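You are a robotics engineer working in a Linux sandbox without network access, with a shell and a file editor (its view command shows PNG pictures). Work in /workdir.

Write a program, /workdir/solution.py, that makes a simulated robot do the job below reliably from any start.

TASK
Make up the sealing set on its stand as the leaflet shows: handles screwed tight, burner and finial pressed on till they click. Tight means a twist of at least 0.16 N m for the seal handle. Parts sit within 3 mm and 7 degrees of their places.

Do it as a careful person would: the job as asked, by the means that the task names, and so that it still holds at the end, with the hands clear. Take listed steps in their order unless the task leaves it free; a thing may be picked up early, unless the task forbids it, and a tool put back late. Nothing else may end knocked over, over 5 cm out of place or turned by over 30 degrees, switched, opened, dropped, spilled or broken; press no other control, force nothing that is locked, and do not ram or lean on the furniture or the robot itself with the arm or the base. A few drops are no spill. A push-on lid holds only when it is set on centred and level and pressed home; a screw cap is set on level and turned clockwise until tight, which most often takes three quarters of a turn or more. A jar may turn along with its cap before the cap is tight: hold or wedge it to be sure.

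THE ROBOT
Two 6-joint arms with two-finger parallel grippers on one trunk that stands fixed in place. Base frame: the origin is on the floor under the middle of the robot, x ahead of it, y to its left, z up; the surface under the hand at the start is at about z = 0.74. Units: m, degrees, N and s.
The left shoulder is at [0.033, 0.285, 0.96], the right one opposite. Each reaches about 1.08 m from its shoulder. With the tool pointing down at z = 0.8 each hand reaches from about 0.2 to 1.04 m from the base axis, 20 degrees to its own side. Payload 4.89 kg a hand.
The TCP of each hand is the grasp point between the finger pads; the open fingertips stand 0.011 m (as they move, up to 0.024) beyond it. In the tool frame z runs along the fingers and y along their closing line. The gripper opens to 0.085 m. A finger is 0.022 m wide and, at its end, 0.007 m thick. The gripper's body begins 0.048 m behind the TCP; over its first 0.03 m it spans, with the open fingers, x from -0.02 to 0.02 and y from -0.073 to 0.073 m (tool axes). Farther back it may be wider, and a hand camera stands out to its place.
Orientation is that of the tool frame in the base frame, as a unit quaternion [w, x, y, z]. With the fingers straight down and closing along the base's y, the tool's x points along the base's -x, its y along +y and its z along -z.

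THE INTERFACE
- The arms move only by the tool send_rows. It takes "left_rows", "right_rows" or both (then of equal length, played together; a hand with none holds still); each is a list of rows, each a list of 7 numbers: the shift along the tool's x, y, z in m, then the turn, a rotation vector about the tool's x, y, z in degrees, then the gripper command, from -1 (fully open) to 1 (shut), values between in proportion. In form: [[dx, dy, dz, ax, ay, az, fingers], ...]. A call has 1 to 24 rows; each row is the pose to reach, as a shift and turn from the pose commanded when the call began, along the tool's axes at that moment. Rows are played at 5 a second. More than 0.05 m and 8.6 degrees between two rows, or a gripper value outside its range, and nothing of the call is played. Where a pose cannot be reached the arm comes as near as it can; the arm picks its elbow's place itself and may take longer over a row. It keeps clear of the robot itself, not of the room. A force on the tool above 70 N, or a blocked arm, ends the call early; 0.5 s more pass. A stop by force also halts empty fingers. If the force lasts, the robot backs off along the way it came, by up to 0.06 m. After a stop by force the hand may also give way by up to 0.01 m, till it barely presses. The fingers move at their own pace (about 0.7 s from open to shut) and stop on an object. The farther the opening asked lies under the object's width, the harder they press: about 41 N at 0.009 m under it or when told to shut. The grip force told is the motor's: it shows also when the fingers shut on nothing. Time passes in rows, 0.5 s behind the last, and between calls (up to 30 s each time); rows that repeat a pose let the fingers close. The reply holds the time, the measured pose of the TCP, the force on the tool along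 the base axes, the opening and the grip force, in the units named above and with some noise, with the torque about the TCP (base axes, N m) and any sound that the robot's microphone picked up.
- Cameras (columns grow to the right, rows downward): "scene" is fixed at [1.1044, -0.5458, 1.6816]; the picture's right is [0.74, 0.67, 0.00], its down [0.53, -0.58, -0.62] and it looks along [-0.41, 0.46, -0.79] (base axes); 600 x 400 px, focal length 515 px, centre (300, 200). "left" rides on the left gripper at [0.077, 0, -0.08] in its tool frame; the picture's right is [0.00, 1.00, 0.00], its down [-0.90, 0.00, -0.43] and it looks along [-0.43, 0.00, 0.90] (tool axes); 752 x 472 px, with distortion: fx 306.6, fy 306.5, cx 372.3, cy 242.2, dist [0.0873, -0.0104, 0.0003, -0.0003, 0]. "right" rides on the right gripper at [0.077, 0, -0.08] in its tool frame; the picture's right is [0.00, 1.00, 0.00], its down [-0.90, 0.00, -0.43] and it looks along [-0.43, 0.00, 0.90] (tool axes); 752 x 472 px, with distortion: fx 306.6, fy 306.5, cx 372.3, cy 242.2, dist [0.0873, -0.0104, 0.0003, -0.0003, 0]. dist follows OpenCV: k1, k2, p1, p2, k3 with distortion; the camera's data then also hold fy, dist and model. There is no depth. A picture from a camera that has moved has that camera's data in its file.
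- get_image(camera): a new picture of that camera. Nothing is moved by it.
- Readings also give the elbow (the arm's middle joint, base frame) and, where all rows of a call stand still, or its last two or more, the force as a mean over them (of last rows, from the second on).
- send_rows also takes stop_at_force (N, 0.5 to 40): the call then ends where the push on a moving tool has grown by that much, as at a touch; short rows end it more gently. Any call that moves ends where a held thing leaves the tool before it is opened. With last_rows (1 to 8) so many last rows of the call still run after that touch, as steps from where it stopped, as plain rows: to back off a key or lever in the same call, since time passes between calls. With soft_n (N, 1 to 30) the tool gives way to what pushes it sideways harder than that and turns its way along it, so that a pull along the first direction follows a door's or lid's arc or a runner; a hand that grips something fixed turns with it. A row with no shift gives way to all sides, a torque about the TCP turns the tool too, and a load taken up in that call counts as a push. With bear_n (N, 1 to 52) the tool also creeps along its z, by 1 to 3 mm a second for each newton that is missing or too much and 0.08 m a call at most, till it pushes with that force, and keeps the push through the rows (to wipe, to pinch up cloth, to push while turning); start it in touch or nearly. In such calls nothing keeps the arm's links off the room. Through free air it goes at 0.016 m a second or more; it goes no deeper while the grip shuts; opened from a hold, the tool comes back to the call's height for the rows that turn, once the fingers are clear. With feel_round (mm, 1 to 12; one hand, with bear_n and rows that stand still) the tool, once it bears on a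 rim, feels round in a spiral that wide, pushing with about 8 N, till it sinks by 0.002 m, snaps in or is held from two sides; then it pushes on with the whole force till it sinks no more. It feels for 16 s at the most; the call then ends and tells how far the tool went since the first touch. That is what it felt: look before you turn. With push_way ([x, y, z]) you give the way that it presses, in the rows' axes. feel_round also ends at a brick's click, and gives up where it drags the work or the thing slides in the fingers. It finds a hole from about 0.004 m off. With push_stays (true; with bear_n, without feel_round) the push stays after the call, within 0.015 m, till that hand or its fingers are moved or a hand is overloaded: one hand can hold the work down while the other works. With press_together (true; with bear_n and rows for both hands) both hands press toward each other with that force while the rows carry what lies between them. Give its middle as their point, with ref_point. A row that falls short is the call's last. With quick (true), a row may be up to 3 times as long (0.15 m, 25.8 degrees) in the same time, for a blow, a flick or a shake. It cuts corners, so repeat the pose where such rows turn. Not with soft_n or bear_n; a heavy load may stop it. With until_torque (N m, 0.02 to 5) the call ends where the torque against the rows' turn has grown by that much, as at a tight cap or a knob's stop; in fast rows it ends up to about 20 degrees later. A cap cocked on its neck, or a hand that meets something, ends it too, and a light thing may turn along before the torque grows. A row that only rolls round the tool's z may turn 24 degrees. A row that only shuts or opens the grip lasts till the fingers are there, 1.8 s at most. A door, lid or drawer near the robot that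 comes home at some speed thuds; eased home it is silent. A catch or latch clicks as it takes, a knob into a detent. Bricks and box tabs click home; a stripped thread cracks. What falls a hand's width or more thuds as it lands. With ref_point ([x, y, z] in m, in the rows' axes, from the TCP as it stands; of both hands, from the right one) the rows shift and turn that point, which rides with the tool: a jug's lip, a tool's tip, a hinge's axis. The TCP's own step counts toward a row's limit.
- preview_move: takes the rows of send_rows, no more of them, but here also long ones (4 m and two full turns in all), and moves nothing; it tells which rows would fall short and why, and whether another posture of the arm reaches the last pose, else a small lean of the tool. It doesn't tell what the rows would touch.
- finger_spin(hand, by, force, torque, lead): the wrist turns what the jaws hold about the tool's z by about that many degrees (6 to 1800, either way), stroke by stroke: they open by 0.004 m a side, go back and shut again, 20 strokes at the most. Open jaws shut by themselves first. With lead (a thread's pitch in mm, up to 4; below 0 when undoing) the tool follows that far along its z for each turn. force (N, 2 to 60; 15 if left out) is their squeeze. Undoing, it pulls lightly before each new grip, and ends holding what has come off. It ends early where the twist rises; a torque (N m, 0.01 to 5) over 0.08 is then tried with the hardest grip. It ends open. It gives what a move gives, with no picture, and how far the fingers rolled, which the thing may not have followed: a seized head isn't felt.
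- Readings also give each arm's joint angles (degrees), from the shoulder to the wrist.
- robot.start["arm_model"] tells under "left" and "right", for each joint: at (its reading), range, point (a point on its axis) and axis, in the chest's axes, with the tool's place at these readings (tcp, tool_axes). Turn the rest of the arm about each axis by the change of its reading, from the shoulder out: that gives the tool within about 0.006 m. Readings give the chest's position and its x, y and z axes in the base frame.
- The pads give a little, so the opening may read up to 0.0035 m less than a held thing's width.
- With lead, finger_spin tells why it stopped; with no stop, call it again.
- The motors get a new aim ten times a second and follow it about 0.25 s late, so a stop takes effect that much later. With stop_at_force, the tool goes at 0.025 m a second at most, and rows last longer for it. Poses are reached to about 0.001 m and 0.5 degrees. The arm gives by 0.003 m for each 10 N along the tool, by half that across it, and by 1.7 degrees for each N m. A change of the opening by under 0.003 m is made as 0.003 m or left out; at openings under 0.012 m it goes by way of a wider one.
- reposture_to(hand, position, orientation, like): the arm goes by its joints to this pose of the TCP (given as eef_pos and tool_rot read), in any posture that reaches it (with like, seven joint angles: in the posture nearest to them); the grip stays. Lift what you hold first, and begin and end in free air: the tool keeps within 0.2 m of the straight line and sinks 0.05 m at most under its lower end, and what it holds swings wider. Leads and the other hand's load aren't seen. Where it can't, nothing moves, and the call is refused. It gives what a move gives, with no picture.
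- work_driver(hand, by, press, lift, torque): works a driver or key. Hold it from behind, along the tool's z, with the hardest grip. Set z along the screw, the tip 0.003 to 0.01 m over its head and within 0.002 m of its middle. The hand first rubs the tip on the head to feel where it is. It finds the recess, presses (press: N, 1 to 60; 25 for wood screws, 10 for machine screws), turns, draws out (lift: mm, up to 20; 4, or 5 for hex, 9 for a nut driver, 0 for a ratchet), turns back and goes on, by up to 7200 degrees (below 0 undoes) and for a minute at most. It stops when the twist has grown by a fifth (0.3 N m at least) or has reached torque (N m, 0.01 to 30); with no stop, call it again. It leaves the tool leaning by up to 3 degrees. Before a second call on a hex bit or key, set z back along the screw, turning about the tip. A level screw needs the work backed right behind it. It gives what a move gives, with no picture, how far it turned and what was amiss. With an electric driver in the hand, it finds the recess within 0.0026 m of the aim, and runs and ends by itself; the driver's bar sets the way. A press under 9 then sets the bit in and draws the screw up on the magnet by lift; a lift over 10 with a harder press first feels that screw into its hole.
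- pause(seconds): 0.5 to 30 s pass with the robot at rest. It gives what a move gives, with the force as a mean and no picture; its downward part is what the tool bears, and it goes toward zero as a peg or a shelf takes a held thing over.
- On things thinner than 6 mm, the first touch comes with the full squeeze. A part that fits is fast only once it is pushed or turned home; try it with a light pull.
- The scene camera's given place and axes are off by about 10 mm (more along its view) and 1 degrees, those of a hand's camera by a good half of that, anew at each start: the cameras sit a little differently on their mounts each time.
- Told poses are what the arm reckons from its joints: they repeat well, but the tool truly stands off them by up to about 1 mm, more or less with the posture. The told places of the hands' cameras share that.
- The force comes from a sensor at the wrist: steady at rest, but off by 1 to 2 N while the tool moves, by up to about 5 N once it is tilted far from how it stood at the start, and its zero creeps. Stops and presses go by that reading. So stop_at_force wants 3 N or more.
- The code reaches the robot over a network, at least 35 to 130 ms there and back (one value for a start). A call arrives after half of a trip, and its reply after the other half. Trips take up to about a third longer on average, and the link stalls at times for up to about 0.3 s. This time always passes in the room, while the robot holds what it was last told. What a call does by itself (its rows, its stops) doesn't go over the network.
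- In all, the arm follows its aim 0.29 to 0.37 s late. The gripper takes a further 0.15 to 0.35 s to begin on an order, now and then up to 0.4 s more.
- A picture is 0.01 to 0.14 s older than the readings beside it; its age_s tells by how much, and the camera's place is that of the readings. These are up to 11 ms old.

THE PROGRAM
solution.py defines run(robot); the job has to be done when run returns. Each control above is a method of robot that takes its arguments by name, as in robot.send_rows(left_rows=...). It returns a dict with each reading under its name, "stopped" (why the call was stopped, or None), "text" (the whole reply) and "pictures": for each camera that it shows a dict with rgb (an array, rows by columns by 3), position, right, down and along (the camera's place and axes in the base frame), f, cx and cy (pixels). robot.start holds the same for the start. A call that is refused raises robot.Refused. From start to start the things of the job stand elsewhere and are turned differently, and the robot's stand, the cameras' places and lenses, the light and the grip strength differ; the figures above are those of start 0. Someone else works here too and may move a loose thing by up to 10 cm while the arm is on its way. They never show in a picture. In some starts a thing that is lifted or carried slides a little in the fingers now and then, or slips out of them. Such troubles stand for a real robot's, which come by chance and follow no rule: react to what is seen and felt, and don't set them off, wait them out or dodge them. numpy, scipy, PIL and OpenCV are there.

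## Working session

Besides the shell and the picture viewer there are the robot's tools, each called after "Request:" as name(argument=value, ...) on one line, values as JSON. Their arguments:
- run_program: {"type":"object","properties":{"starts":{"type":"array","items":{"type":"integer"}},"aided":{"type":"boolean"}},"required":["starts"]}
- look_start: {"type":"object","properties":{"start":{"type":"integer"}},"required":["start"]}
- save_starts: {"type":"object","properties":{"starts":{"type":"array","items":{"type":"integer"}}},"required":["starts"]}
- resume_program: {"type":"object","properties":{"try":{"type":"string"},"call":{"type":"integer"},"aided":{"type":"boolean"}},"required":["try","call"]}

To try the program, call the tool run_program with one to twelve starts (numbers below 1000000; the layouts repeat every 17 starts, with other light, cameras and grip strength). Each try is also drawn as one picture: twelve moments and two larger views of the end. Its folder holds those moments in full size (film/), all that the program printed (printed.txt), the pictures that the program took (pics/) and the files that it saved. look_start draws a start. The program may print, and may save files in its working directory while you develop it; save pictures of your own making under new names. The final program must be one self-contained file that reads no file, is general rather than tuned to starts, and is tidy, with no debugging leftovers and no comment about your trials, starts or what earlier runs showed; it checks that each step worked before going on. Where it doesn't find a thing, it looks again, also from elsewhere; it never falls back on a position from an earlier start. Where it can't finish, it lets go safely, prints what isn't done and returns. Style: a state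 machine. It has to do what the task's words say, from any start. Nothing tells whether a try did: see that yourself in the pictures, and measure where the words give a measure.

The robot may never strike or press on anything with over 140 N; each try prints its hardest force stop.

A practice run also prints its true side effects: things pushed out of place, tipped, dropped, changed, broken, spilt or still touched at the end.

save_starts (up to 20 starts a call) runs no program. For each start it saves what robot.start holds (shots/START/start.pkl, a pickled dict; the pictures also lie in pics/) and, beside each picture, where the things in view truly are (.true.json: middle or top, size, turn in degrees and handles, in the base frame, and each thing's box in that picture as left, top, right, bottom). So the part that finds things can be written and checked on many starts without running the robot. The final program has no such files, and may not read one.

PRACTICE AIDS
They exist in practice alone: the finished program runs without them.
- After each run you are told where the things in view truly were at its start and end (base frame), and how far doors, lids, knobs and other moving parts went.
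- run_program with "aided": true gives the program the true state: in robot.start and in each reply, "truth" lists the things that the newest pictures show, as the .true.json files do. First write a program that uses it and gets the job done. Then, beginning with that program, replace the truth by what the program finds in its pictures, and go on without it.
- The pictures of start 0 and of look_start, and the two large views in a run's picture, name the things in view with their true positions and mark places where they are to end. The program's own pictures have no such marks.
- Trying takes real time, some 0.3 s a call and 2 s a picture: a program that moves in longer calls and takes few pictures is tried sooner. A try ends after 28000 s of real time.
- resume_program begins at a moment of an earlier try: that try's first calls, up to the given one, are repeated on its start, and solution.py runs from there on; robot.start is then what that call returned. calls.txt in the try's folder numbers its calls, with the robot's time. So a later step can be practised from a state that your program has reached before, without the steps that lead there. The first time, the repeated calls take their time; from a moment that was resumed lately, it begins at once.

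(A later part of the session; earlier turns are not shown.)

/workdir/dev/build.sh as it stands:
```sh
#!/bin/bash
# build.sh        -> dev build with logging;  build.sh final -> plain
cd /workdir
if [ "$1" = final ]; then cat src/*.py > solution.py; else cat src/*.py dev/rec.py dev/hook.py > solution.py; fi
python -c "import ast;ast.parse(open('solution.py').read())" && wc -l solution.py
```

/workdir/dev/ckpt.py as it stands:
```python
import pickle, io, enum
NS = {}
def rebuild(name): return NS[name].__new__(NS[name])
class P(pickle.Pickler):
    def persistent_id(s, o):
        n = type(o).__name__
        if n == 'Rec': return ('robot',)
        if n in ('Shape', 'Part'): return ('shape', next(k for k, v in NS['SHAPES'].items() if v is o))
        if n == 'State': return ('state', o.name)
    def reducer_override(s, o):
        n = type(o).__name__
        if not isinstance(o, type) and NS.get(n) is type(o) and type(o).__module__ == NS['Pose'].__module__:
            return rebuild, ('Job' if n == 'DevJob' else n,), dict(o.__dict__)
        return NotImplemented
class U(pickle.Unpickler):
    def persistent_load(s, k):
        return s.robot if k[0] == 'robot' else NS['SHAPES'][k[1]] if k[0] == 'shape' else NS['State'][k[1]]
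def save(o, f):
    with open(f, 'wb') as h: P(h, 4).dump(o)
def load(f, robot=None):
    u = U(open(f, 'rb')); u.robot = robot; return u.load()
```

```bash
cd /workdir && cat src/g_job.py
```

```text
# ---------------------------------------------------------------- the job

TIGHT = 0.25
THREAD_LEAD = 1 * MM
MOST_SETBACKS = 8


class State(Enum):
    SURVEY = auto()     # find the stand, trays, leaflet and parts, and calibrate the cameras
    CHOOSE = auto()     # take the next step of the leaflet
    FIND = auto()       # look again for parts that aren't where they were
    PLAN = auto()       # choose the part, the hand and the grasp
    APPROACH = auto()   # go over the part and look at it
    GRASP = auto()
    CARRY = auto()      # go over the goal and look at it and at the part in the fingers
    INSERT = auto()
    SET_DOWN = auto()   # put the part in a free place, to take it anew
    SCREW = auto()
    PRESS = auto()
    CHECK = auto()      # see that the part is home
    INSPECT = auto()    # see that the whole set is in place
    RECOVER = auto()
    FINISH = auto()
    END = auto()


class Job:
    def __init__(self, robot):
        self.robot, self.world = robot, World()
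        self.hands = [Hand(robot, 'left'), Hand(robot, 'right')]
        self.step = self.move = self.held = self.last_seen = None
        self.surveyed, self.setbacks, self.inspections, self.slid = False, 0, 0, 0.0

    def run(self, state=State.SURVEY):
        while state is not State.END:
            try:
                state = getattr(self, state.name.lower())()
            except (Trouble, self.robot.Refused) as trouble:
                print(f'{self.step.name if self.step else "survey"}, {state.name}: {trouble}')
                state = State.END if state is State.FINISH else State.RECOVER
        undone = [step.name for step in self.world.steps if not step.done]
        print('Not done: ' + ', '.join(undone) if undone else 'The sealing set is made up.')

    # -------- moving and looking

    @property
    def hand(self):
        return self.hands[0]

    def go(self, goal):
        """Takes the working hand to a pose by a free way, with room under what it holds in case that slides."""
        if self.held is None:
            self.hand.travel(*Room(self.world).route(self.hand, goal))
        else:
            part = self.move.part
            load = self.held.out(part.shape.skin[::3])
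            load = np.vstack([load, load - goal.R[2] * self.slack(goal)])
            self.hand.travel(*Room(self.world, part).route(self.hand, goal, load), speed=0.05)

    def slack(self, tool):
        """How far the held part can slide down and still be held, with the tool at this pose."""
        top = (tool @ self.held).out(self.move.part.shape.skin)[:, 2].max()
        return np.clip(top - tool.out(Z * fingertip(self.move.grasp.width))[2] - 4 * MM, 0, 40 * MM)

    def park(self):
        sign = SIGN[self.hand.side]
        self.go(Pose((0.36, 0.6 * sign, 1.13), tool_axes(30 * sign)))

    def use(self, hand):
        if hand is not self.hand:
            self.park()
            self.hands.reverse()

    def use_nearest(self, place):
        if not reaches(self.hand, place):
            self.use(min(self.hands, key=lambda hand: length(shoulder(hand.side) - place)))

    def look_at(self, target, yaw, distance, pitch=0):
        self.hand.asked = OPEN
        self.go(vantage(self.hand.side, target, yaw, distance, pitch))
        return self.hand.look()

    def look_round(self, target, distance=0.27):
        """Pictures from three sides, a little different after each setback."""
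        wrist = posture(self.hand.side, self.hand.aim)
        way = 1 if wrist and wrist[0][5] > 0 else -1
        swerve = 17 * (self.setbacks % 3)
        return [self.look_at(target, way * yaw + swerve, distance) for yaw in (-110, 0, 110)]

    def hover(self, part, grasp):
        """The pose from which the hand goes straight along its fingers to a grasp."""
        tool = part.pose @ grasp.tool
        tips = tool.out(Z * fingertip(grasp.opening))
        rise = max(part.skin[:, 2].max() + 0.02, TABLE_Z + 0.075, tips[2] + 0.03) - tips[2]
        return within_reach(self.hand.side, tool.shifted(tool.R[:, 2] * max(rise / tool.R[2, 2], -0.11)))

    def close_in(self, part, grasp):
        """From the hover pose, goes round the part and shuts the fingers."""
        hand, tool = self.hand, part.pose @ grasp.tool
        way = tool.R[:, 2] * min((tool.p - hand.aim.p) @ tool.R[:, 2], 0.08)
        hand.travel(tool.shifted(-way), speed=0.03)
        if hand.feel(way, 5) and length(hand.pose.p - tool.p) > 1.5 * MM:
            raise Trouble('the fingers met something on their way')
        hand.fingers(SHUT)
        if grasp.width and not hand.holds(grasp.width):
            raise Trouble(f'the fingers shut to {hand.opening / MM:.0f} mm, not on the part')

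    def let_go(self, part, grasp):
        hand = self.hand
        hand.fingers(grasp.opening)
        self.held = None
        back = -hand.aim.R[:, 2]
        clear = part.skin[:, 2].max() + 0.02 - hand.aim.out(Z * fingertip(grasp.opening))[2]
        hand.travel(within_reach(hand.side, hand.aim.shifted(back * np.clip(clear / back[2], 0.03, 0.1))), speed=0.03)

    def forget(self, part):
        self.last_seen = part.middle
        self.world.refuted.append(part)
        self.world.loose = [other for other in self.world.loose if other is not part]

    # -------- states

    def survey(self):
        world = self.world
        for hand in self.hands:
            hand.travel(hand.aim.raised(1.1))
        pictures = self.robot.start['pictures']
        scene = View(pictures['scene'], Camera())
        self.find_stand([scene, *(View(pictures[hand.side], hand.camera) for hand in self.hands)])
        areas = []
        for hand in sorted(self.hands, key=lambda each: each.side != 'right'):
            self.use(hand)
            kind = TRAYS[hand.side]
            beside = world.stand.pose.p - 0.27 * Y if kind == 'seal tray' else world.seal_tray.pose.out(0.53 * Y)
            overview = self.look_at(beside, 0, 0.4)
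            within = 0.11 + 0.03 * self.setbacks
            world.find_tray(kind, [overview], beside, within)
            if kind == 'seal tray' and kind in world.fixtures:
                world.find_leaflet([scene, overview])
            areas.append((world.stand.pose.p, self.calibrate_camera()))
            scene = View(self.robot.get_image(camera='scene')['pictures']['scene'], Camera())
            overview.update()
            near = world.fixtures[kind].pose.p if kind in world.fixtures else beside
            views = self.look_round(near + 0.02 * Z)
            if not world.find_tray(kind, [overview, *views], near, within):
                raise Trouble(f'the {kind} is not in sight')
            areas.append((world.fixtures[kind].pose.p, [overview, *views]))
            if kind == 'seal tray':
                align(scene, world.stand)
                world.find_leaflet([scene, overview, *views])
        world.search(*areas[1:])
        self.surveyed = True
        return State.CHOOSE

    def find_stand(self, views):
        for yaw in (0, -40, 40):
            stands = [Thing('stand', flat_pose(0.75, 0.05, TABLE_Z)) for _ in views]
            scores = [match(stand, [view], 0.36, 180, 5 * MM) for stand, view in zip(stands, views)]
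            if max(scores) > 0.5:
                self.world.fixtures['stand'] = stands[np.argmax(scores)]
                return
            self.hand.travel(vantage(self.hand.side, np.array([0.75, 0, TABLE_Z]), yaw, 0.45))
            views = [self.hand.look()]
        raise Trouble('the stand is not in sight')

    def calibrate_camera(self):
        stand, views = self.world.stand, []
        for distance in (0.25, 0.3):
            views += self.look_round(stand.middle, distance)
            views.append(self.look_at(stand.middle, 30, distance, 25))
            if calibrate(stand, views):
                return views
        raise Trouble(f'the {self.hand.side} camera cannot be calibrated on the stand')

    def choose(self):
        step = next((step for step in self.world.steps if not step.done), None)
        if step is None:
            return State.INSPECT
        if step is not self.step:
            self.step, self.setbacks, self.world.shunned = step, 0, []
        if step.part:
            return self.fastening()
        return State.PLAN if any(part.kind == step.kind for part in self.world.loose) else State.FIND

    def fastening(self):
        if self.step.kind == 'handle':
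            return State.SCREW
        return State.PRESS if SHAPES[self.step.kind].work else State.CHECK

    def find(self):
        world, step = self.world, self.step
        middle = world.stand.pose.p
        places = [] if self.last_seen is None else [self.last_seen]
        places += [*(world.fixtures[kind].pose.p for kind in TRAYS.values()), middle]
        places += [middle + [ahead, aside, 0] for ahead in (0.17, -0.2) for aside in (0, 0.3, -0.3)]
        self.last_seen = None
        for place in places:
            self.look_over(np.array([*place[:2], TABLE_Z + 0.02]))
            if step.part or any(part.kind == step.kind for part in world.loose):
                return State.CHOOSE
        raise Trouble('the part is nowhere to be seen')

    def look_over(self, place):
        """Brings what is known of the things round a place up to date."""
        world, step = self.world, self.step
        self.use_nearest(place)
        views = self.look_round(place, 0.29)
        for kind in TRAYS.values():
            if length(world.fixtures[kind].pose.p - place) < 0.25:
                world.find_tray(kind, views, world.fixtures[kind].pose.p)
        if length(world.stand.pose.p - place) < 0.25 and world.refit_stand(views):
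            seated = Thing(step.kind, world.seat(step, step.rest))
            if (world.fit_seated(seated, views) or 0) > 0.6 and abs(world.height_of(seated) - step.rest) < 2:
                step.part = seated
        for part in world.review(views, place, 0.2):
            world.loose.remove(part)
        world.search((place, views))

    def plan(self):
        self.move = plan_step(self.world, self.hands, self.step)
        if self.move is None:
            for part in [part for part in self.world.loose if part.kind == self.step.kind]:
                self.forget(part)
            raise Trouble('no part can be got at')
        self.move.part.pose = self.move.pick
        return State.APPROACH

    def approach(self):
        world, part, grasp = self.world, self.move.part, self.move.grasp
        self.use(self.move.hand)
        self.hand.asked = grasp.opening
        world.shunned.append(part.pose @ grasp.tool)
        self.go(self.hover(part, grasp))
        view = self.hand.look()
        if (world.settle(part, [view], 3) or 0) < (0.2 if self.setbacks else 0.4):
            self.forget(part)
            raise Trouble('the part is not where it was')
        if (gone := world.review([view], part.middle, 0.11)) and not self.setbacks:
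            self.last_seen = gone[0].middle
            raise Trouble(f'a {gone[0].kind} nearby is not where it was')
        if not best_way(Room(world, part), self.hand, [part.pose], grasp):
            raise Trouble('there is less room for the fingers than there seemed to be')
        return State.GRASP

    def grasp(self):
        hand, part, grasp = self.hand, self.move.part, self.move.grasp
        self.close_in(part, grasp)
        held = grasp.tool.inverse()
        self.held = held.shifted((hand.pose.into(part.middle) - held.out(part.shape.middle)) * [1, 0, 1])
        self.slid = 0.0
        self.lift_out()
        return State.CARRY

    def lift_out(self):
        """Lifts the held part straight up, out of any hole and off any pin."""
        hand, entry = self.hand, self.world.seat(self.step, self.step.entry).p
        foot = (hand.aim @ self.held).p
        rise = max(0.02, entry[2] + 0.008 - foot[2] if length((foot - entry)[:2]) < 0.02 else 0)
        hand.travel(hand.aim.shifted(Z * rise), speed=0.015)

    def carry(self):
        world, hand, move, step = self.world, self.hand, self.move, self.step
        part, before, tool = move.part, world.stand.pose, move.goal @ self.held.inverse()
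        rise = max(25 * MM, self.slack(tool) + 5 * MM) + (step.depth if move.final else 0)
        self.go(within_reach(hand.side, tool.shifted(Z * rise)))
        view = hand.look()
        if not hand.holds(move.grasp.width):
            raise Trouble('the part has slipped out')
        upright = min(move.pick.R[2, 2], move.goal.R[2, 2]) > 0.99
        self.held = fit_held(part, self.held, view, world.things(part), self.slack(tool),
                             (0,) if upright else (0, -8, 8, -16, 16))
        self.slid += (move.goal @ self.held.inverse()).p[2] - tool.p[2]
        if not move.final:
            world.review([view], move.goal.p, 0.11)
            return State.SET_DOWN
        if not world.refit_stand([view]):
            raise Trouble('the stand is not clearly seen')
        if step.on:
            world.fit_seated(step.on.part, [view], rise_mm=0)
        seat = world.seat(step, step.rest)
        shift = length(seat.p - move.goal.p)
        move.goal = Pose(seat.p, seat.R @ before.R.T @ move.goal.R)
        if shift > 8 * MM:
            raise Trouble('the stand has been moved')
        return State.INSERT

    def insert(self):
        """Lowers the part until it bears. On the rim it feels round; in the opening it pushes till it is down."""
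        hand, move, step = self.hand, self.move, self.step
        seated = move.goal @ self.held.inverse()
        hand.clicked = False
        hand.travel(seated.shifted(Z * (step.depth + self.slack(seated) + 5 * MM)), speed=0.02)
        before = np.inf
        for attempt in range(5):
            short = self.lower_to(seated.p[2])
            if short + self.slid < step.depth / 2 or (abs(short) < step.depth / 2 if step.on else self.is_caught()):
                if short < 2.5 * MM or before - short < 0.5 * MM:
                    break
                before = short
                hand.rest(4, bear_n=10, push_way=hand.downward())
            elif attempt < 2:
                hand.rest(4, bear_n=10, feel_round=3 + attempt, push_way=hand.downward())
            else:
                raise Trouble('the part does not go in')
        self.world.loose.remove(move.part)
        step.part, move.part.pose = move.part, move.goal
        if step.kind == 'handle':
            return State.SCREW
        self.let_go(move.part, move.grasp)
        return State.CHECK if hand.clicked else self.fastening()

    def lower_to(self, height):
        """Lowers the tool until the part bears, which it should at the height. Returns how far above that it does."""
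        hand, hanging = self.hand, self.hand.force[2]
        for _ in range(20):
            touched = hand.feel(Z * min(height - 2.5 * MM - hand.aim.p[2], -2.5 * MM), 4, 3 * MM)
            if not hand.holds(self.move.grasp.width):
                raise Trouble('the part has slipped out')
            if touched or hand.force[2] - hanging > 3:
                return hand.pose.p[2] - height
        raise Trouble('there is nothing under the part')

    def is_caught(self):
        """Whether the part meets something to either side, as it does in its hole or on its pin."""
        hand, middle, pushes = self.hand, self.hand.aim.shifted(Z * MM), []
        for side in (1, -1, 0):
            hand.play([middle @ Pose(side * 2.5 * MM * Y)] * 4)
            pushes.append(hand.force @ middle.R[:, 1])
        return min(pushes[2] - pushes[0], pushes[1] - pushes[2]) > 1.5

    def set_down(self):
        hand, move = self.hand, self.move
        resting = move.goal @ self.held.inverse()
        hand.travel(resting.shifted(Z * (self.slack(resting) + 8 * MM)), speed=0.02)
        self.lower_to(resting.p[2])
        move.part.pose = move.goal
        self.let_go(move.part, move.grasp)
        self.setbacks += 1
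        return State.CHOOSE if self.setbacks <= MOST_SETBACKS else State.FINISH

    def take_hold(self):
        """Grips a part that is set on, to fasten it."""
        move = self.move = plan_fastening(self.world, self.hands, self.step.part)
        move.part.pose = move.pick
        self.use(move.hand)
        self.hand.asked = move.grasp.opening
        self.go(self.hover(move.part, move.grasp))
        self.see_seated(self.step.home - 2.5, self.step.rest + 4)
        self.close_in(move.part, move.grasp)

    def screw(self):
        """Turns the handle in long strokes until the twist rises, then bit by bit until it is tight."""
        if self.held is None:
            self.take_hold()
        self.held = None
        hand, part, grasp = self.hand, self.step.part, self.move.grasp
        back, on = stroke_room(Room(self.world, part), hand, hand.aim @ grasp.tool.inverse(), grasp)
        span, idle, turned, bits = back + on, hand.torque[2], 0, 0
        while not bits or hand.torque[2] - idle < TIGHT:
            if turned > 11 * 360 or span < 40:
                raise Trouble('the handle does not get tight')
            if on < (4 if bits else 20):
                on += self.regrip(min(64, span - on) if bits else span - on)
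                continue
            before = hand.aim
            if bits:
                self.twist(4, rests=2)
                bits = bits + 1 if bits < 12 or hand.torque[2] - idle > 0.08 else 0
            elif not self.twist(on, until_torque=0.1):
                bits = 1
            stroke = wrap(-bearing((hand.aim.R @ before.R.T)[:, 0]) - 168) + 168
            on, turned = on - stroke, turned + max(stroke, 4)
        part.pose.p[2] = self.world.seat(self.step, self.step.home).p[2]
        self.let_go(part, grasp)
        return State.CHECK

    def twist(self, degrees, rests=0, lead=THREAD_LEAD, **options):
        """Turns the hand clockwise about the handle's axis, following the thread down."""
        tool = self.move.grasp.tool
        rows = int(np.ceil(abs(degrees) / (21 if tool.R[2, 2] < -0.999 else 8)))
        axis = self.hand.aim @ tool.inverse()
        poses = [axis @ flat_pose(0, 0, -lead * by / 360, -by) @ tool for by in np.arange(1, rows + 1) * degrees / rows]
        return self.hand.play(poses + poses[-1:] * rests, **options)

    def regrip(self, degrees):
        hand, grasp = self.hand, self.move.grasp
        hand.fingers(grasp.opening)
        if not self.twist(-degrees, rests=1, lead=0):
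            raise Trouble('the hand cannot turn back')
        hand.fingers(SHUT)
        if not hand.holds(grasp.width):
            raise Trouble('the handle is no longer between the fingers')
        return degrees

    def press(self):
        """Bears down on the part, harder each time, until it clicks."""
        self.take_hold()
        hand, step = self.hand, self.step
        hand.clicked = False
        hand.feel(-Z * 8 * MM, 4, 2 * MM)
        for newtons in (15, 25, 35, 45, 52):
            if not hand.clicked:
                hand.rest(6, bear_n=newtons, push_way=hand.downward())
        self.let_go(step.part, self.move.grasp)
        if not hand.clicked:
            raise Trouble('the part does not click')
        step.part.pose.p[2] = self.world.seat(step, step.home).p[2]
        return State.CHECK

    def see_seated(self, lowest, highest):
        """Sees that the step's part is in its place, between two heights (mm). If it isn't, it counts as loose."""
        world, step, part = self.world, self.step, self.step.part
        back, asked = self.hand.aim, self.hand.asked
        for second_look in (False, True):
            views = self.look_round(part.middle, 0.22) if second_look else [self.hand.look()]
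            seen = part.at(part.pose)
            like = world.fit_seated(seen, views, apart=part) or 0
            if like > 0.4 and lowest < world.height_of(seen) < highest:
                part.pose = seen.pose
                if second_look:
                    self.hand.asked = asked
                    self.go(back)
                return
        step.part = None
        if like > 0.5:
            world.loose.append(seen)
        self.last_seen = part.middle
        raise Trouble('the part is not in its place')

    def check(self):
        step = self.step
        self.see_seated(step.home - 3, step.home + 2.5)
        step.part.pose.p[2] = self.world.seat(step, step.home).p[2]
        step.done = True
        return State.CHOOSE

    def inspect(self):
        """Takes up again the steps whose parts have left the stand."""
        world = self.world
        self.inspections += 1
        self.use_nearest(world.stand.pose.p)
        views = self.look_round(world.stand.middle + 0.03 * Z, 0.3)
        world.refit_stand(views)
        for step in world.steps:
            like = world.fit_seated(step.part.at(step.part.pose), views, apart=step.part)
            if like is not None and like < 0.2:
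                step.part, step.done = None, False
        complete = all(step.done for step in world.steps)
        return State.FINISH if complete or self.inspections > 2 else State.CHOOSE

    def recover(self):
        hand, move = self.hand, self.move
        self.setbacks += 1
        if self.setbacks > MOST_SETBACKS:
            return State.FINISH
        if not self.surveyed:
            return State.SURVEY
        hand.rest()
        if self.held is not None and hand.holds(move.grasp.width):
            self.lift_out()
            if self.setbacks % 2 == 0:
                self.world.shunned.append(move.goal @ move.grasp.tool)
                self.move = plan_aside(self.world, move, self.held)
            return State.CARRY
        self.withdraw()
        return State.CHOOSE if self.last_seen is None else State.FIND

    def withdraw(self):
        """Opens the fingers and draws the hand back from whatever it is near."""
        hand = self.hand
        if self.held is not None:
            self.move.part.pose = hand.pose @ self.held
            self.forget(self.move.part)
            self.held = None
        if hand.asked == SHUT:
            hand.fingers(hand.opening + 7 * MM)
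        if hand.aim.p[2] < TABLE_Z + 0.13:
            self.last_seen = hand.aim.p if self.last_seen is None else self.last_seen
            hand.travel(within_reach(hand.side, hand.aim.shifted(-0.06 * hand.aim.R[:, 2])), speed=0.02)

    def finish(self):
        """Puts down what is still held and takes the hand clear."""
        if self.held is not None and self.hand.holds(self.move.grasp.width):
            self.move = plan_aside(self.world, self.move, self.held)
            self.carry()
            self.set_down()
        self.withdraw()
        if self.world.fixtures:
            self.park()
        return State.END


def run(robot):
    Job(robot).run()
```

```bash
cd /workdir && dev/build.sh && cat dev/hook.py dev/rec.py dev/lg.sh && cat src/d_arm.py
```

```text
2072 solution.py


# ---- dev hook
import sys, os, json, traceback
sys.path.insert(0, '/workdir/dev')
import ckpt
ckpt.NS = globals()
def _pp(p): return f'{p.p * 1000} tilt {angle_between(p.R[:, 2], Z):.1f} az {bearing(p.R[:, 2]):.0f} yaw {bearing(p.R[:, 0]):.1f}'
def _wrap(owner, name, say):
    f = getattr(owner, name) if owner else globals()[name]
    def g(*a, **k):
        t0 = time.process_time(); before = [x.pose for x in a if isinstance(x, Thing)]
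        r = f(*a, **k)
        m = say(r, before, *a, **k)
        if m: log(f'   {name} {time.process_time() - t0:.1f}s:', m)
        return r
    if owner: setattr(owner, name, g)
    else: globals()[name] = g
_quiet = [0]
def _search(self, *a, _f=World.search):
    _quiet[0] = 1; t0 = time.process_time(); n = len(self.loose); _f(self, *a); _quiet[0] = 0
    log(f'   search {time.process_time() - t0:.1f}s missing', dict(self.missing()))
    for t in self.loose[n:]: log('      ', t.kind, _pp(t.pose))
World.search = _search
_wrap(World, 'settle', lambda r, b, w, part, *a, **k: None if _quiet[0] else f'{part.kind} like {r if r is None else round(r, 2)} d={(part.pose.p - b[0].p) * 1000} tilt {part.tilt:.0f}')
_wrap(World, 'fit_seated', lambda r, b, w, part, *a, **k: f'{part.kind} like {r if r is None else round(r, 2)} d={(part.pose.p - b[0].p) * 1000} at {w.stand.pose.into(part.pose.p) * 1000}')
_wrap(World, 'refit_stand', lambda r, b, w, *a: f'{r} {_pp(w.stand.pose)}')
_wrap(World, 'find_tray', lambda r, b, w, kind, *a: f'{kind} {r} {_pp(w.fixtures[kind].pose) if kind in w.fixtures else None}')
_wrap(World, 'find_leaflet', lambda r, b, w, *a: _pp(w.fixtures['leaflet'].pose))
_wrap(None, 'calibrate', lambda r, b, stand, views: f'{r} {views[0].camera.mount} {_pp(stand.pose)} wood {views[0].camera.wood}')
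_wrap(None, 'fit_held', lambda r, b, part, held, view, others, *a: f'd={(r.out(part.shape.middle) - held.out(part.shape.middle)) * 1000} turn={Rotation.from_matrix(r.R @ held.R.T).as_rotvec(degrees=True)} sup={support([trace(view, part, others, 1.5)], part.pose)}')
def _move(m, *a):
    if m is None: return "None"
    tip = m.grasp.tool.out(Z * fingertip(m.grasp.width)) * 1000
    return f'{m.hand.side} cost {m.cost:.1f} pitch {angle_between(m.grasp.tool.R[:, 2], -Z):.0f} tip {tip} open {m.grasp.opening * 1000:.1f} final {m.final} pick {_pp(m.pick)} goal {_pp(m.goal)}'
for _n in ('plan_step', 'plan_aside', 'plan_fastening'): _wrap(None, _n, _move)
_print = print
def print(*a, **k):
    _print(*a, **k)
    if 'file' not in k: log('!!!', *a)
CONF = json.load(open('/workdir/dev/conf.json'))
class DevJob(Job):
    def __getattribute__(self, name):
        f = object.__getattribute__(self, name)
        if name.upper() in State.__members__ and sys._getframe(1).f_code.co_name == 'run':
            def g():
                n = self.robot.n
                log(f'== {name.upper()} [{self.step.name if self.step else ""}] after call {n}')
                if not os.path.exists(f'ck{n:04d}.pkl'): ckpt.save((name, dict(self.__dict__)), f'ck{n:04d}.pkl')
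                if self.step and CONF.get('until') and self.step.name.startswith(CONF['until']): raise SystemExit
                return f()
            return g
        return f
def run(robot):
    rec = Rec(robot)
    if 'scene' in robot.start.get('pictures', {}): pickle.dump(dict(robot.start), open('start.pkl', 'wb'))
    job = DevJob.__new__(DevJob)
    try:
        if robot.start.get('time_s', 0) > 0:
            name, job.__dict__ = ckpt.load(CONF['resume'], rec)
            rec.n = int(CONF['resume'][-8:-4])
            job.run(State[name.upper()])
        else:
            job.__init__(rec); job.run()
    except SystemExit: pass
    except Exception: print(traceback.format_exc()[-900:])
    ckpt.save(('end', dict(job.__dict__)), 'ckend.pkl')
    print('time', rec.last['time_s'], 'calls', rec.n)
_wrap(Job, 'lower_to', lambda r, b, j, *a: f'short {r * 1000:.1f} slid {j.slid * 1000:.1f}')
_wrap(Job, 'is_caught', lambda r, b, j: f'{r}')


# ---- dev recorder
import pickle, time
np.set_printoptions(precision=2, suppress=True, linewidth=200)
LOG = open('log.txt', 'w')
def log(*a): print(*a, file=LOG, flush=True)
class Rec:
    def __init__(s, robot):
        s.robot = robot; s.start = robot.start; s.Refused = robot.Refused; s.n = 0; s.last = robot.start
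    def __getattr__(s, name):
        def call(**kw):
            r = getattr(s.robot, name)(**kw); s.n += 1
            if name == 'get_image':
                d = dict(r); d['last'] = {k: v for k, v in s.last.items() if k != 'pictures'}
                pickle.dump(d, open(f'v{s.n:04d}.pkl', 'wb')); log(f'#{s.n} picture', kw['camera'])
            elif name != 'preview_move':
                s.last = r
                side = kw.get('hand') or ('left' if 'left_rows' in kw else 'right')
                ex = [l for l in r['text'].split('\n') if not l.startswith(('left_', 'right_', 'chest', 'time_s', 'hardest', 'stops so')) and 'joints allow' not in l]
                o = {k: v for k, v in kw.items() if 'rows' not in k and k != 'hand'}
                log(f"#{s.n} t={r['time_s']} {name[:6]} {side[0]} {len(kw.get(side + '_rows', []))} {o if o != {'quick': True} else 'q'} p={np.array(r[side + '_eef_pos']) * 1000} F={r[side + '_force']} T={r[side + '_ft_torque']} w={r[side + '_grip_width'] * 1000:.1f}/{r[side + '_grip_force']}", *ex)
            return r
        return call
#!/bin/bash
# lg.sh RUN 'from regex' 'to regex' [a]: log excerpt; a = also travel and settle lines
f=/workdir/runs/$1/log.txt
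sed -n "/$2/,/$3/p" $f | grep -v "picture" | { if [ "$4" = a ]; then cat; else grep -vE "^#[0-9]+ t=.* q p=.*w=[0-9.]+/[0-9.]+$|^   settle|^== (CHOOSE|PLAN)"; fi; } | sed -E "s/stopped in row ([0-9]+) \((left|right) hand\): the force on the tool changed by as much as was asked.*/STOP\1/; s/send_r //; s/'stop_at_force': /sf/; s/ tilt 0.0 az 0//g; s/ +/ /g; s/'push_way': \[[^]]*\]//" | cut -c1-${W:-210}


# ---------------------------------------------------------------- the arms

JOINT_LIMITS = np.array([(-100, 100), (-60, 105), (15, 158), (-20, 215), (25, 155), (-171, 171)])
CAMERA_IN_TOOL = {'left': Pose((0.0771, 0.0005, -0.0783), CAMERA_AXES),
                  'right': Pose((0.0773, -0.0005, -0.0797), CAMERA_AXES)}
SIGN = {'left': 1, 'right': -1}
DOWN = np.diag([-1.0, 1, -1])
SHUT = 0.0


class Trouble(Exception):
    """A step did not work out; the state machine decides how to go on."""


def tool_axes(yaw, pitch=0.0):
    return turn(Z, yaw) @ DOWN @ turn(Y, pitch)


def shoulder(side):
    return np.array([0.06, 0.42 * SIGN[side], 0.96])


def posture(side, tool):
    """The arm's joint angles and the middles of its joints from the hand to the shoulder; None if out of reach.
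    The last angle grows as the tool turns about its own z."""
    mirror = np.array([1, -SIGN[side], 1])
    base = shoulder('right')
    x, z = tool.R[:, 0] * mirror, tool.R[:, 2] * mirror
    wrist = tool.p * mirror - 0.242 * z - base
    if length(wrist[:2]) < 0.2:
        return None
    pan = np.arctan2(wrist[1], wrist[0]) - np.arcsin(0.134 / length(wrist[:2]))
    ahead, aside = np.array([[np.cos(pan), np.sin(pan), 0], [-np.sin(pan), np.cos(pan), 0]])
    link = unit(cross(z, aside))
    knuckle = wrist - 0.1 * link
    bend = ((knuckle @ ahead) ** 2 + knuckle[2] ** 2 - 0.425 ** 2 - 0.392 ** 2) / (2 * 0.425 * 0.392)
    if abs(bend) > 1:
        return None
    elbow = np.arccos(bend)
    lift = np.arctan2(knuckle @ ahead, knuckle[2]) - np.arctan2(0.392 * np.sin(elbow), 0.425 + 0.392 * bend)
    angles = np.degrees([pan, lift, elbow, lift + elbow + np.pi / 2 - np.arctan2(link @ ahead, link[2]),
                         np.arccos(z @ aside), -SIGN[side] * np.arctan2(cross(x, link) @ z, -link @ x)])
    if (angles < JOINT_LIMITS[:, 0]).any() or (angles > JOINT_LIMITS[:, 1]).any():
        return None
    elbow_at = 0.425 * (np.sin(lift) * ahead + np.cos(lift) * Z)
    joints = np.array([wrist + 0.11 * z, wrist, knuckle, knuckle - 0.14 * aside, elbow_at, elbow_at + 0.138 * aside,
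                       0.138 * aside])
    return angles, (joints + base) * mirror


def within_reach(side, tool):
    """The pose, drawn toward the shoulder until the arm reaches it."""
    inward = unit((shoulder(side) - tool.p) * [1, 1, 0])
    for by in np.arange(0, 0.4, 0.01):
        if posture(side, tool.shifted(by * inward)):
            return tool.shifted((by + 0.01) * inward) if by else tool
    raise Trouble(f'a place is out of reach of the {side} arm')


def vantage(side, target, yaw, distance, pitch=0):
    """A pose of the tool in which its camera looks at the target from a distance, between and ahead of the fingers."""
    R = tool_axes(bearing(target - shoulder(side)) + yaw, pitch)
    return within_reach(side, Pose(target - R @ (CAMERA_IN_TOOL[side].p + distance * unit(Z - 0.3 * X)), R))


def between(side, start, goal):
    """A function from 0..1 to the poses on the straight way, twisting round the way that the wrist allows, and the
    way's length and turn."""
    axis, tilt = unit(cross(start.R[:, 2], goal.R[:, 2])), angle_between(start.R[:, 2], goal.R[:, 2])
    twist = bearing(((turn(axis, tilt) @ start.R).T @ goal.R)[:, 0])
    ends = [posture(side, pose) for pose in (start, goal)]
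    if None not in ends:
        wanted = ends[1][0][5] - ends[0][0][5]
        twist = wanted + wrap(twist - wanted)

    def at(share):
        return Pose(start.p + share * (goal.p - start.p), turn(axis, tilt * share) @ start.R @ turn(Z, twist * share))
    return at, length(goal.p - start.p), float(np.hypot(tilt, twist))


def eased(effort):
    """Shares of a way that takes so many full-speed rows, with a soft start and end."""
    for count in itertools.count(1):
        rows = np.arange(1, count + 1)
        steps = np.minimum(np.minimum(0.5 * rows, 0.22 * rows[::-1] ** 1.4), 1)
        if steps.sum() >= effort:
            return np.cumsum(steps) / steps.sum()


class Hand:
    """One arm. pose is where its tool is measured to be, aim where it was told to go."""

    def __init__(self, robot, side):
        self.robot, self.side = robot, side
        self.camera = Camera(CAMERA_IN_TOOL[side])
        self.asked, self.clicked = OPEN, False
        self.read(robot.start)
        self.lose_aim()

    def read(self, reply):
        side = self.side
        w, x, y, z = reply[side + '_tool_rot']
        self.pose = Pose(reply[side + '_eef_pos'], Rotation.from_quat([x, y, z, w]).as_matrix())
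        self.force, self.torque = np.array(reply[side + '_force']), np.array(reply[side + '_ft_torque'])
        self.opening, self.squeeze = reply[side + '_grip_width'], reply[side + '_grip_force']
        self.text, self.stopped = reply.get('text', ''), reply.get('stopped')
        self.clicked |= any(line.startswith('heard') and ('snap' in line or 'click' in line)
                            for line in self.text.splitlines())

    def lose_aim(self):
        self.aim, self.doubt = self.pose, np.diag([1.5 * MM] * 3 + [0.02] * 3) ** 2

    def move_aim(self, pose):
        """Rows are relative to the aim, so an error in its turn grows into an error of place along the way."""
        growth = np.eye(6)
        growth[:3, 3:] = np.cross(np.eye(3), pose.p - self.aim.p).T
        self.aim, self.doubt = pose, growth @ self.doubt @ growth.T + np.diag([0.03 * MM] * 3 + [1e-4] * 3) ** 2

    def correct_aim(self):
        """In free air the tool stands close to its aim: a Kalman step brings the two together."""
        gap = np.r_[self.pose.p - self.aim.p, Rotation.from_matrix(self.pose.R @ self.aim.R.T).as_rotvec()]
        noise = np.diag([0.5 * MM] * 3 + [0.004] * 3) ** 2
        if gap @ np.linalg.solve(self.doubt + noise, gap) > 40:
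            return self.lose_aim()
        gain = self.doubt @ np.linalg.inv(self.doubt + noise)
        change = gain @ gap
        self.aim = Pose(self.aim.p + change[:3], turn(np.degrees(change[3:]), 1) @ self.aim.R)
        self.doubt -= gain @ self.doubt

    def play(self, poses, **options):
        """Sends the tool through the poses, one a row. Returns whether it went all the way."""
        fingers = float(np.clip(1 - 2 * self.asked / OPEN, -1, 1))
        for first in range(0, len(poses), 24):
            batch = poses[first:first + 24]
            steps = [self.aim.inverse() @ pose for pose in batch]
            rows = [[*step.p.tolist(), *Rotation.from_matrix(step.R).as_rotvec(degrees=True).tolist(), fingers]
                    for step in steps]
            self.read(self.robot.send_rows(**{self.side + '_rows': rows}, **options))
            if self.stopped and "row's line" in self.text:
                way = unit(batch[-1].p - self.aim.p)
                self.move_aim(self.aim.shifted(way * ((self.pose.p - self.aim.p) @ way)))
                self.doubt[:3, :3] += np.outer(way, way) * MM ** 2
                return False
            if self.stopped or 'out of reach' in self.text or 'bear_n' in options:
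                self.lose_aim()
                return False
            self.move_aim(batch[-1])
        return True

    def travel(self, *goals, speed=0.07):
        poses = []
        for start, goal in zip([self.aim, *goals], goals):
            at, distance, degrees = between(self.side, start, goal)
            if distance > 0.05 * MM or degrees > 0.05:
                poses += [at(share) for share in eased(max(distance / speed, degrees / 20))]
        if poses:
            if not self.play(poses + poses[-1:], quick=True):
                raise Trouble(f'the {self.side} arm was stopped on its way')
            self.correct_aim()

    def feel(self, way, newtons, row=5 * MM):
        """Moves by way until something pushes back. Returns whether it did."""
        count = max(int(np.ceil(length(way) / row)), 1)
        return not self.play([self.aim.shifted(way * k / count) for k in range(1, count + 1)], stop_at_force=newtons)

    def rest(self, rows=2, **options):
        return self.play([self.aim] * rows, **options)

    def fingers(self, opening):
        self.asked = opening
        self.rest(1)

    def downward(self):
        return (-self.aim.R[2]).tolist()

    def holds(self, width):
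        return self.asked == SHUT and max(width - 6 * MM, 3 * MM) < self.opening < width + 3 * MM

    def look(self):
        picture = self.robot.get_image(camera=self.side)['pictures'][self.side]
        return View(picture, self.camera, self.opening)
```

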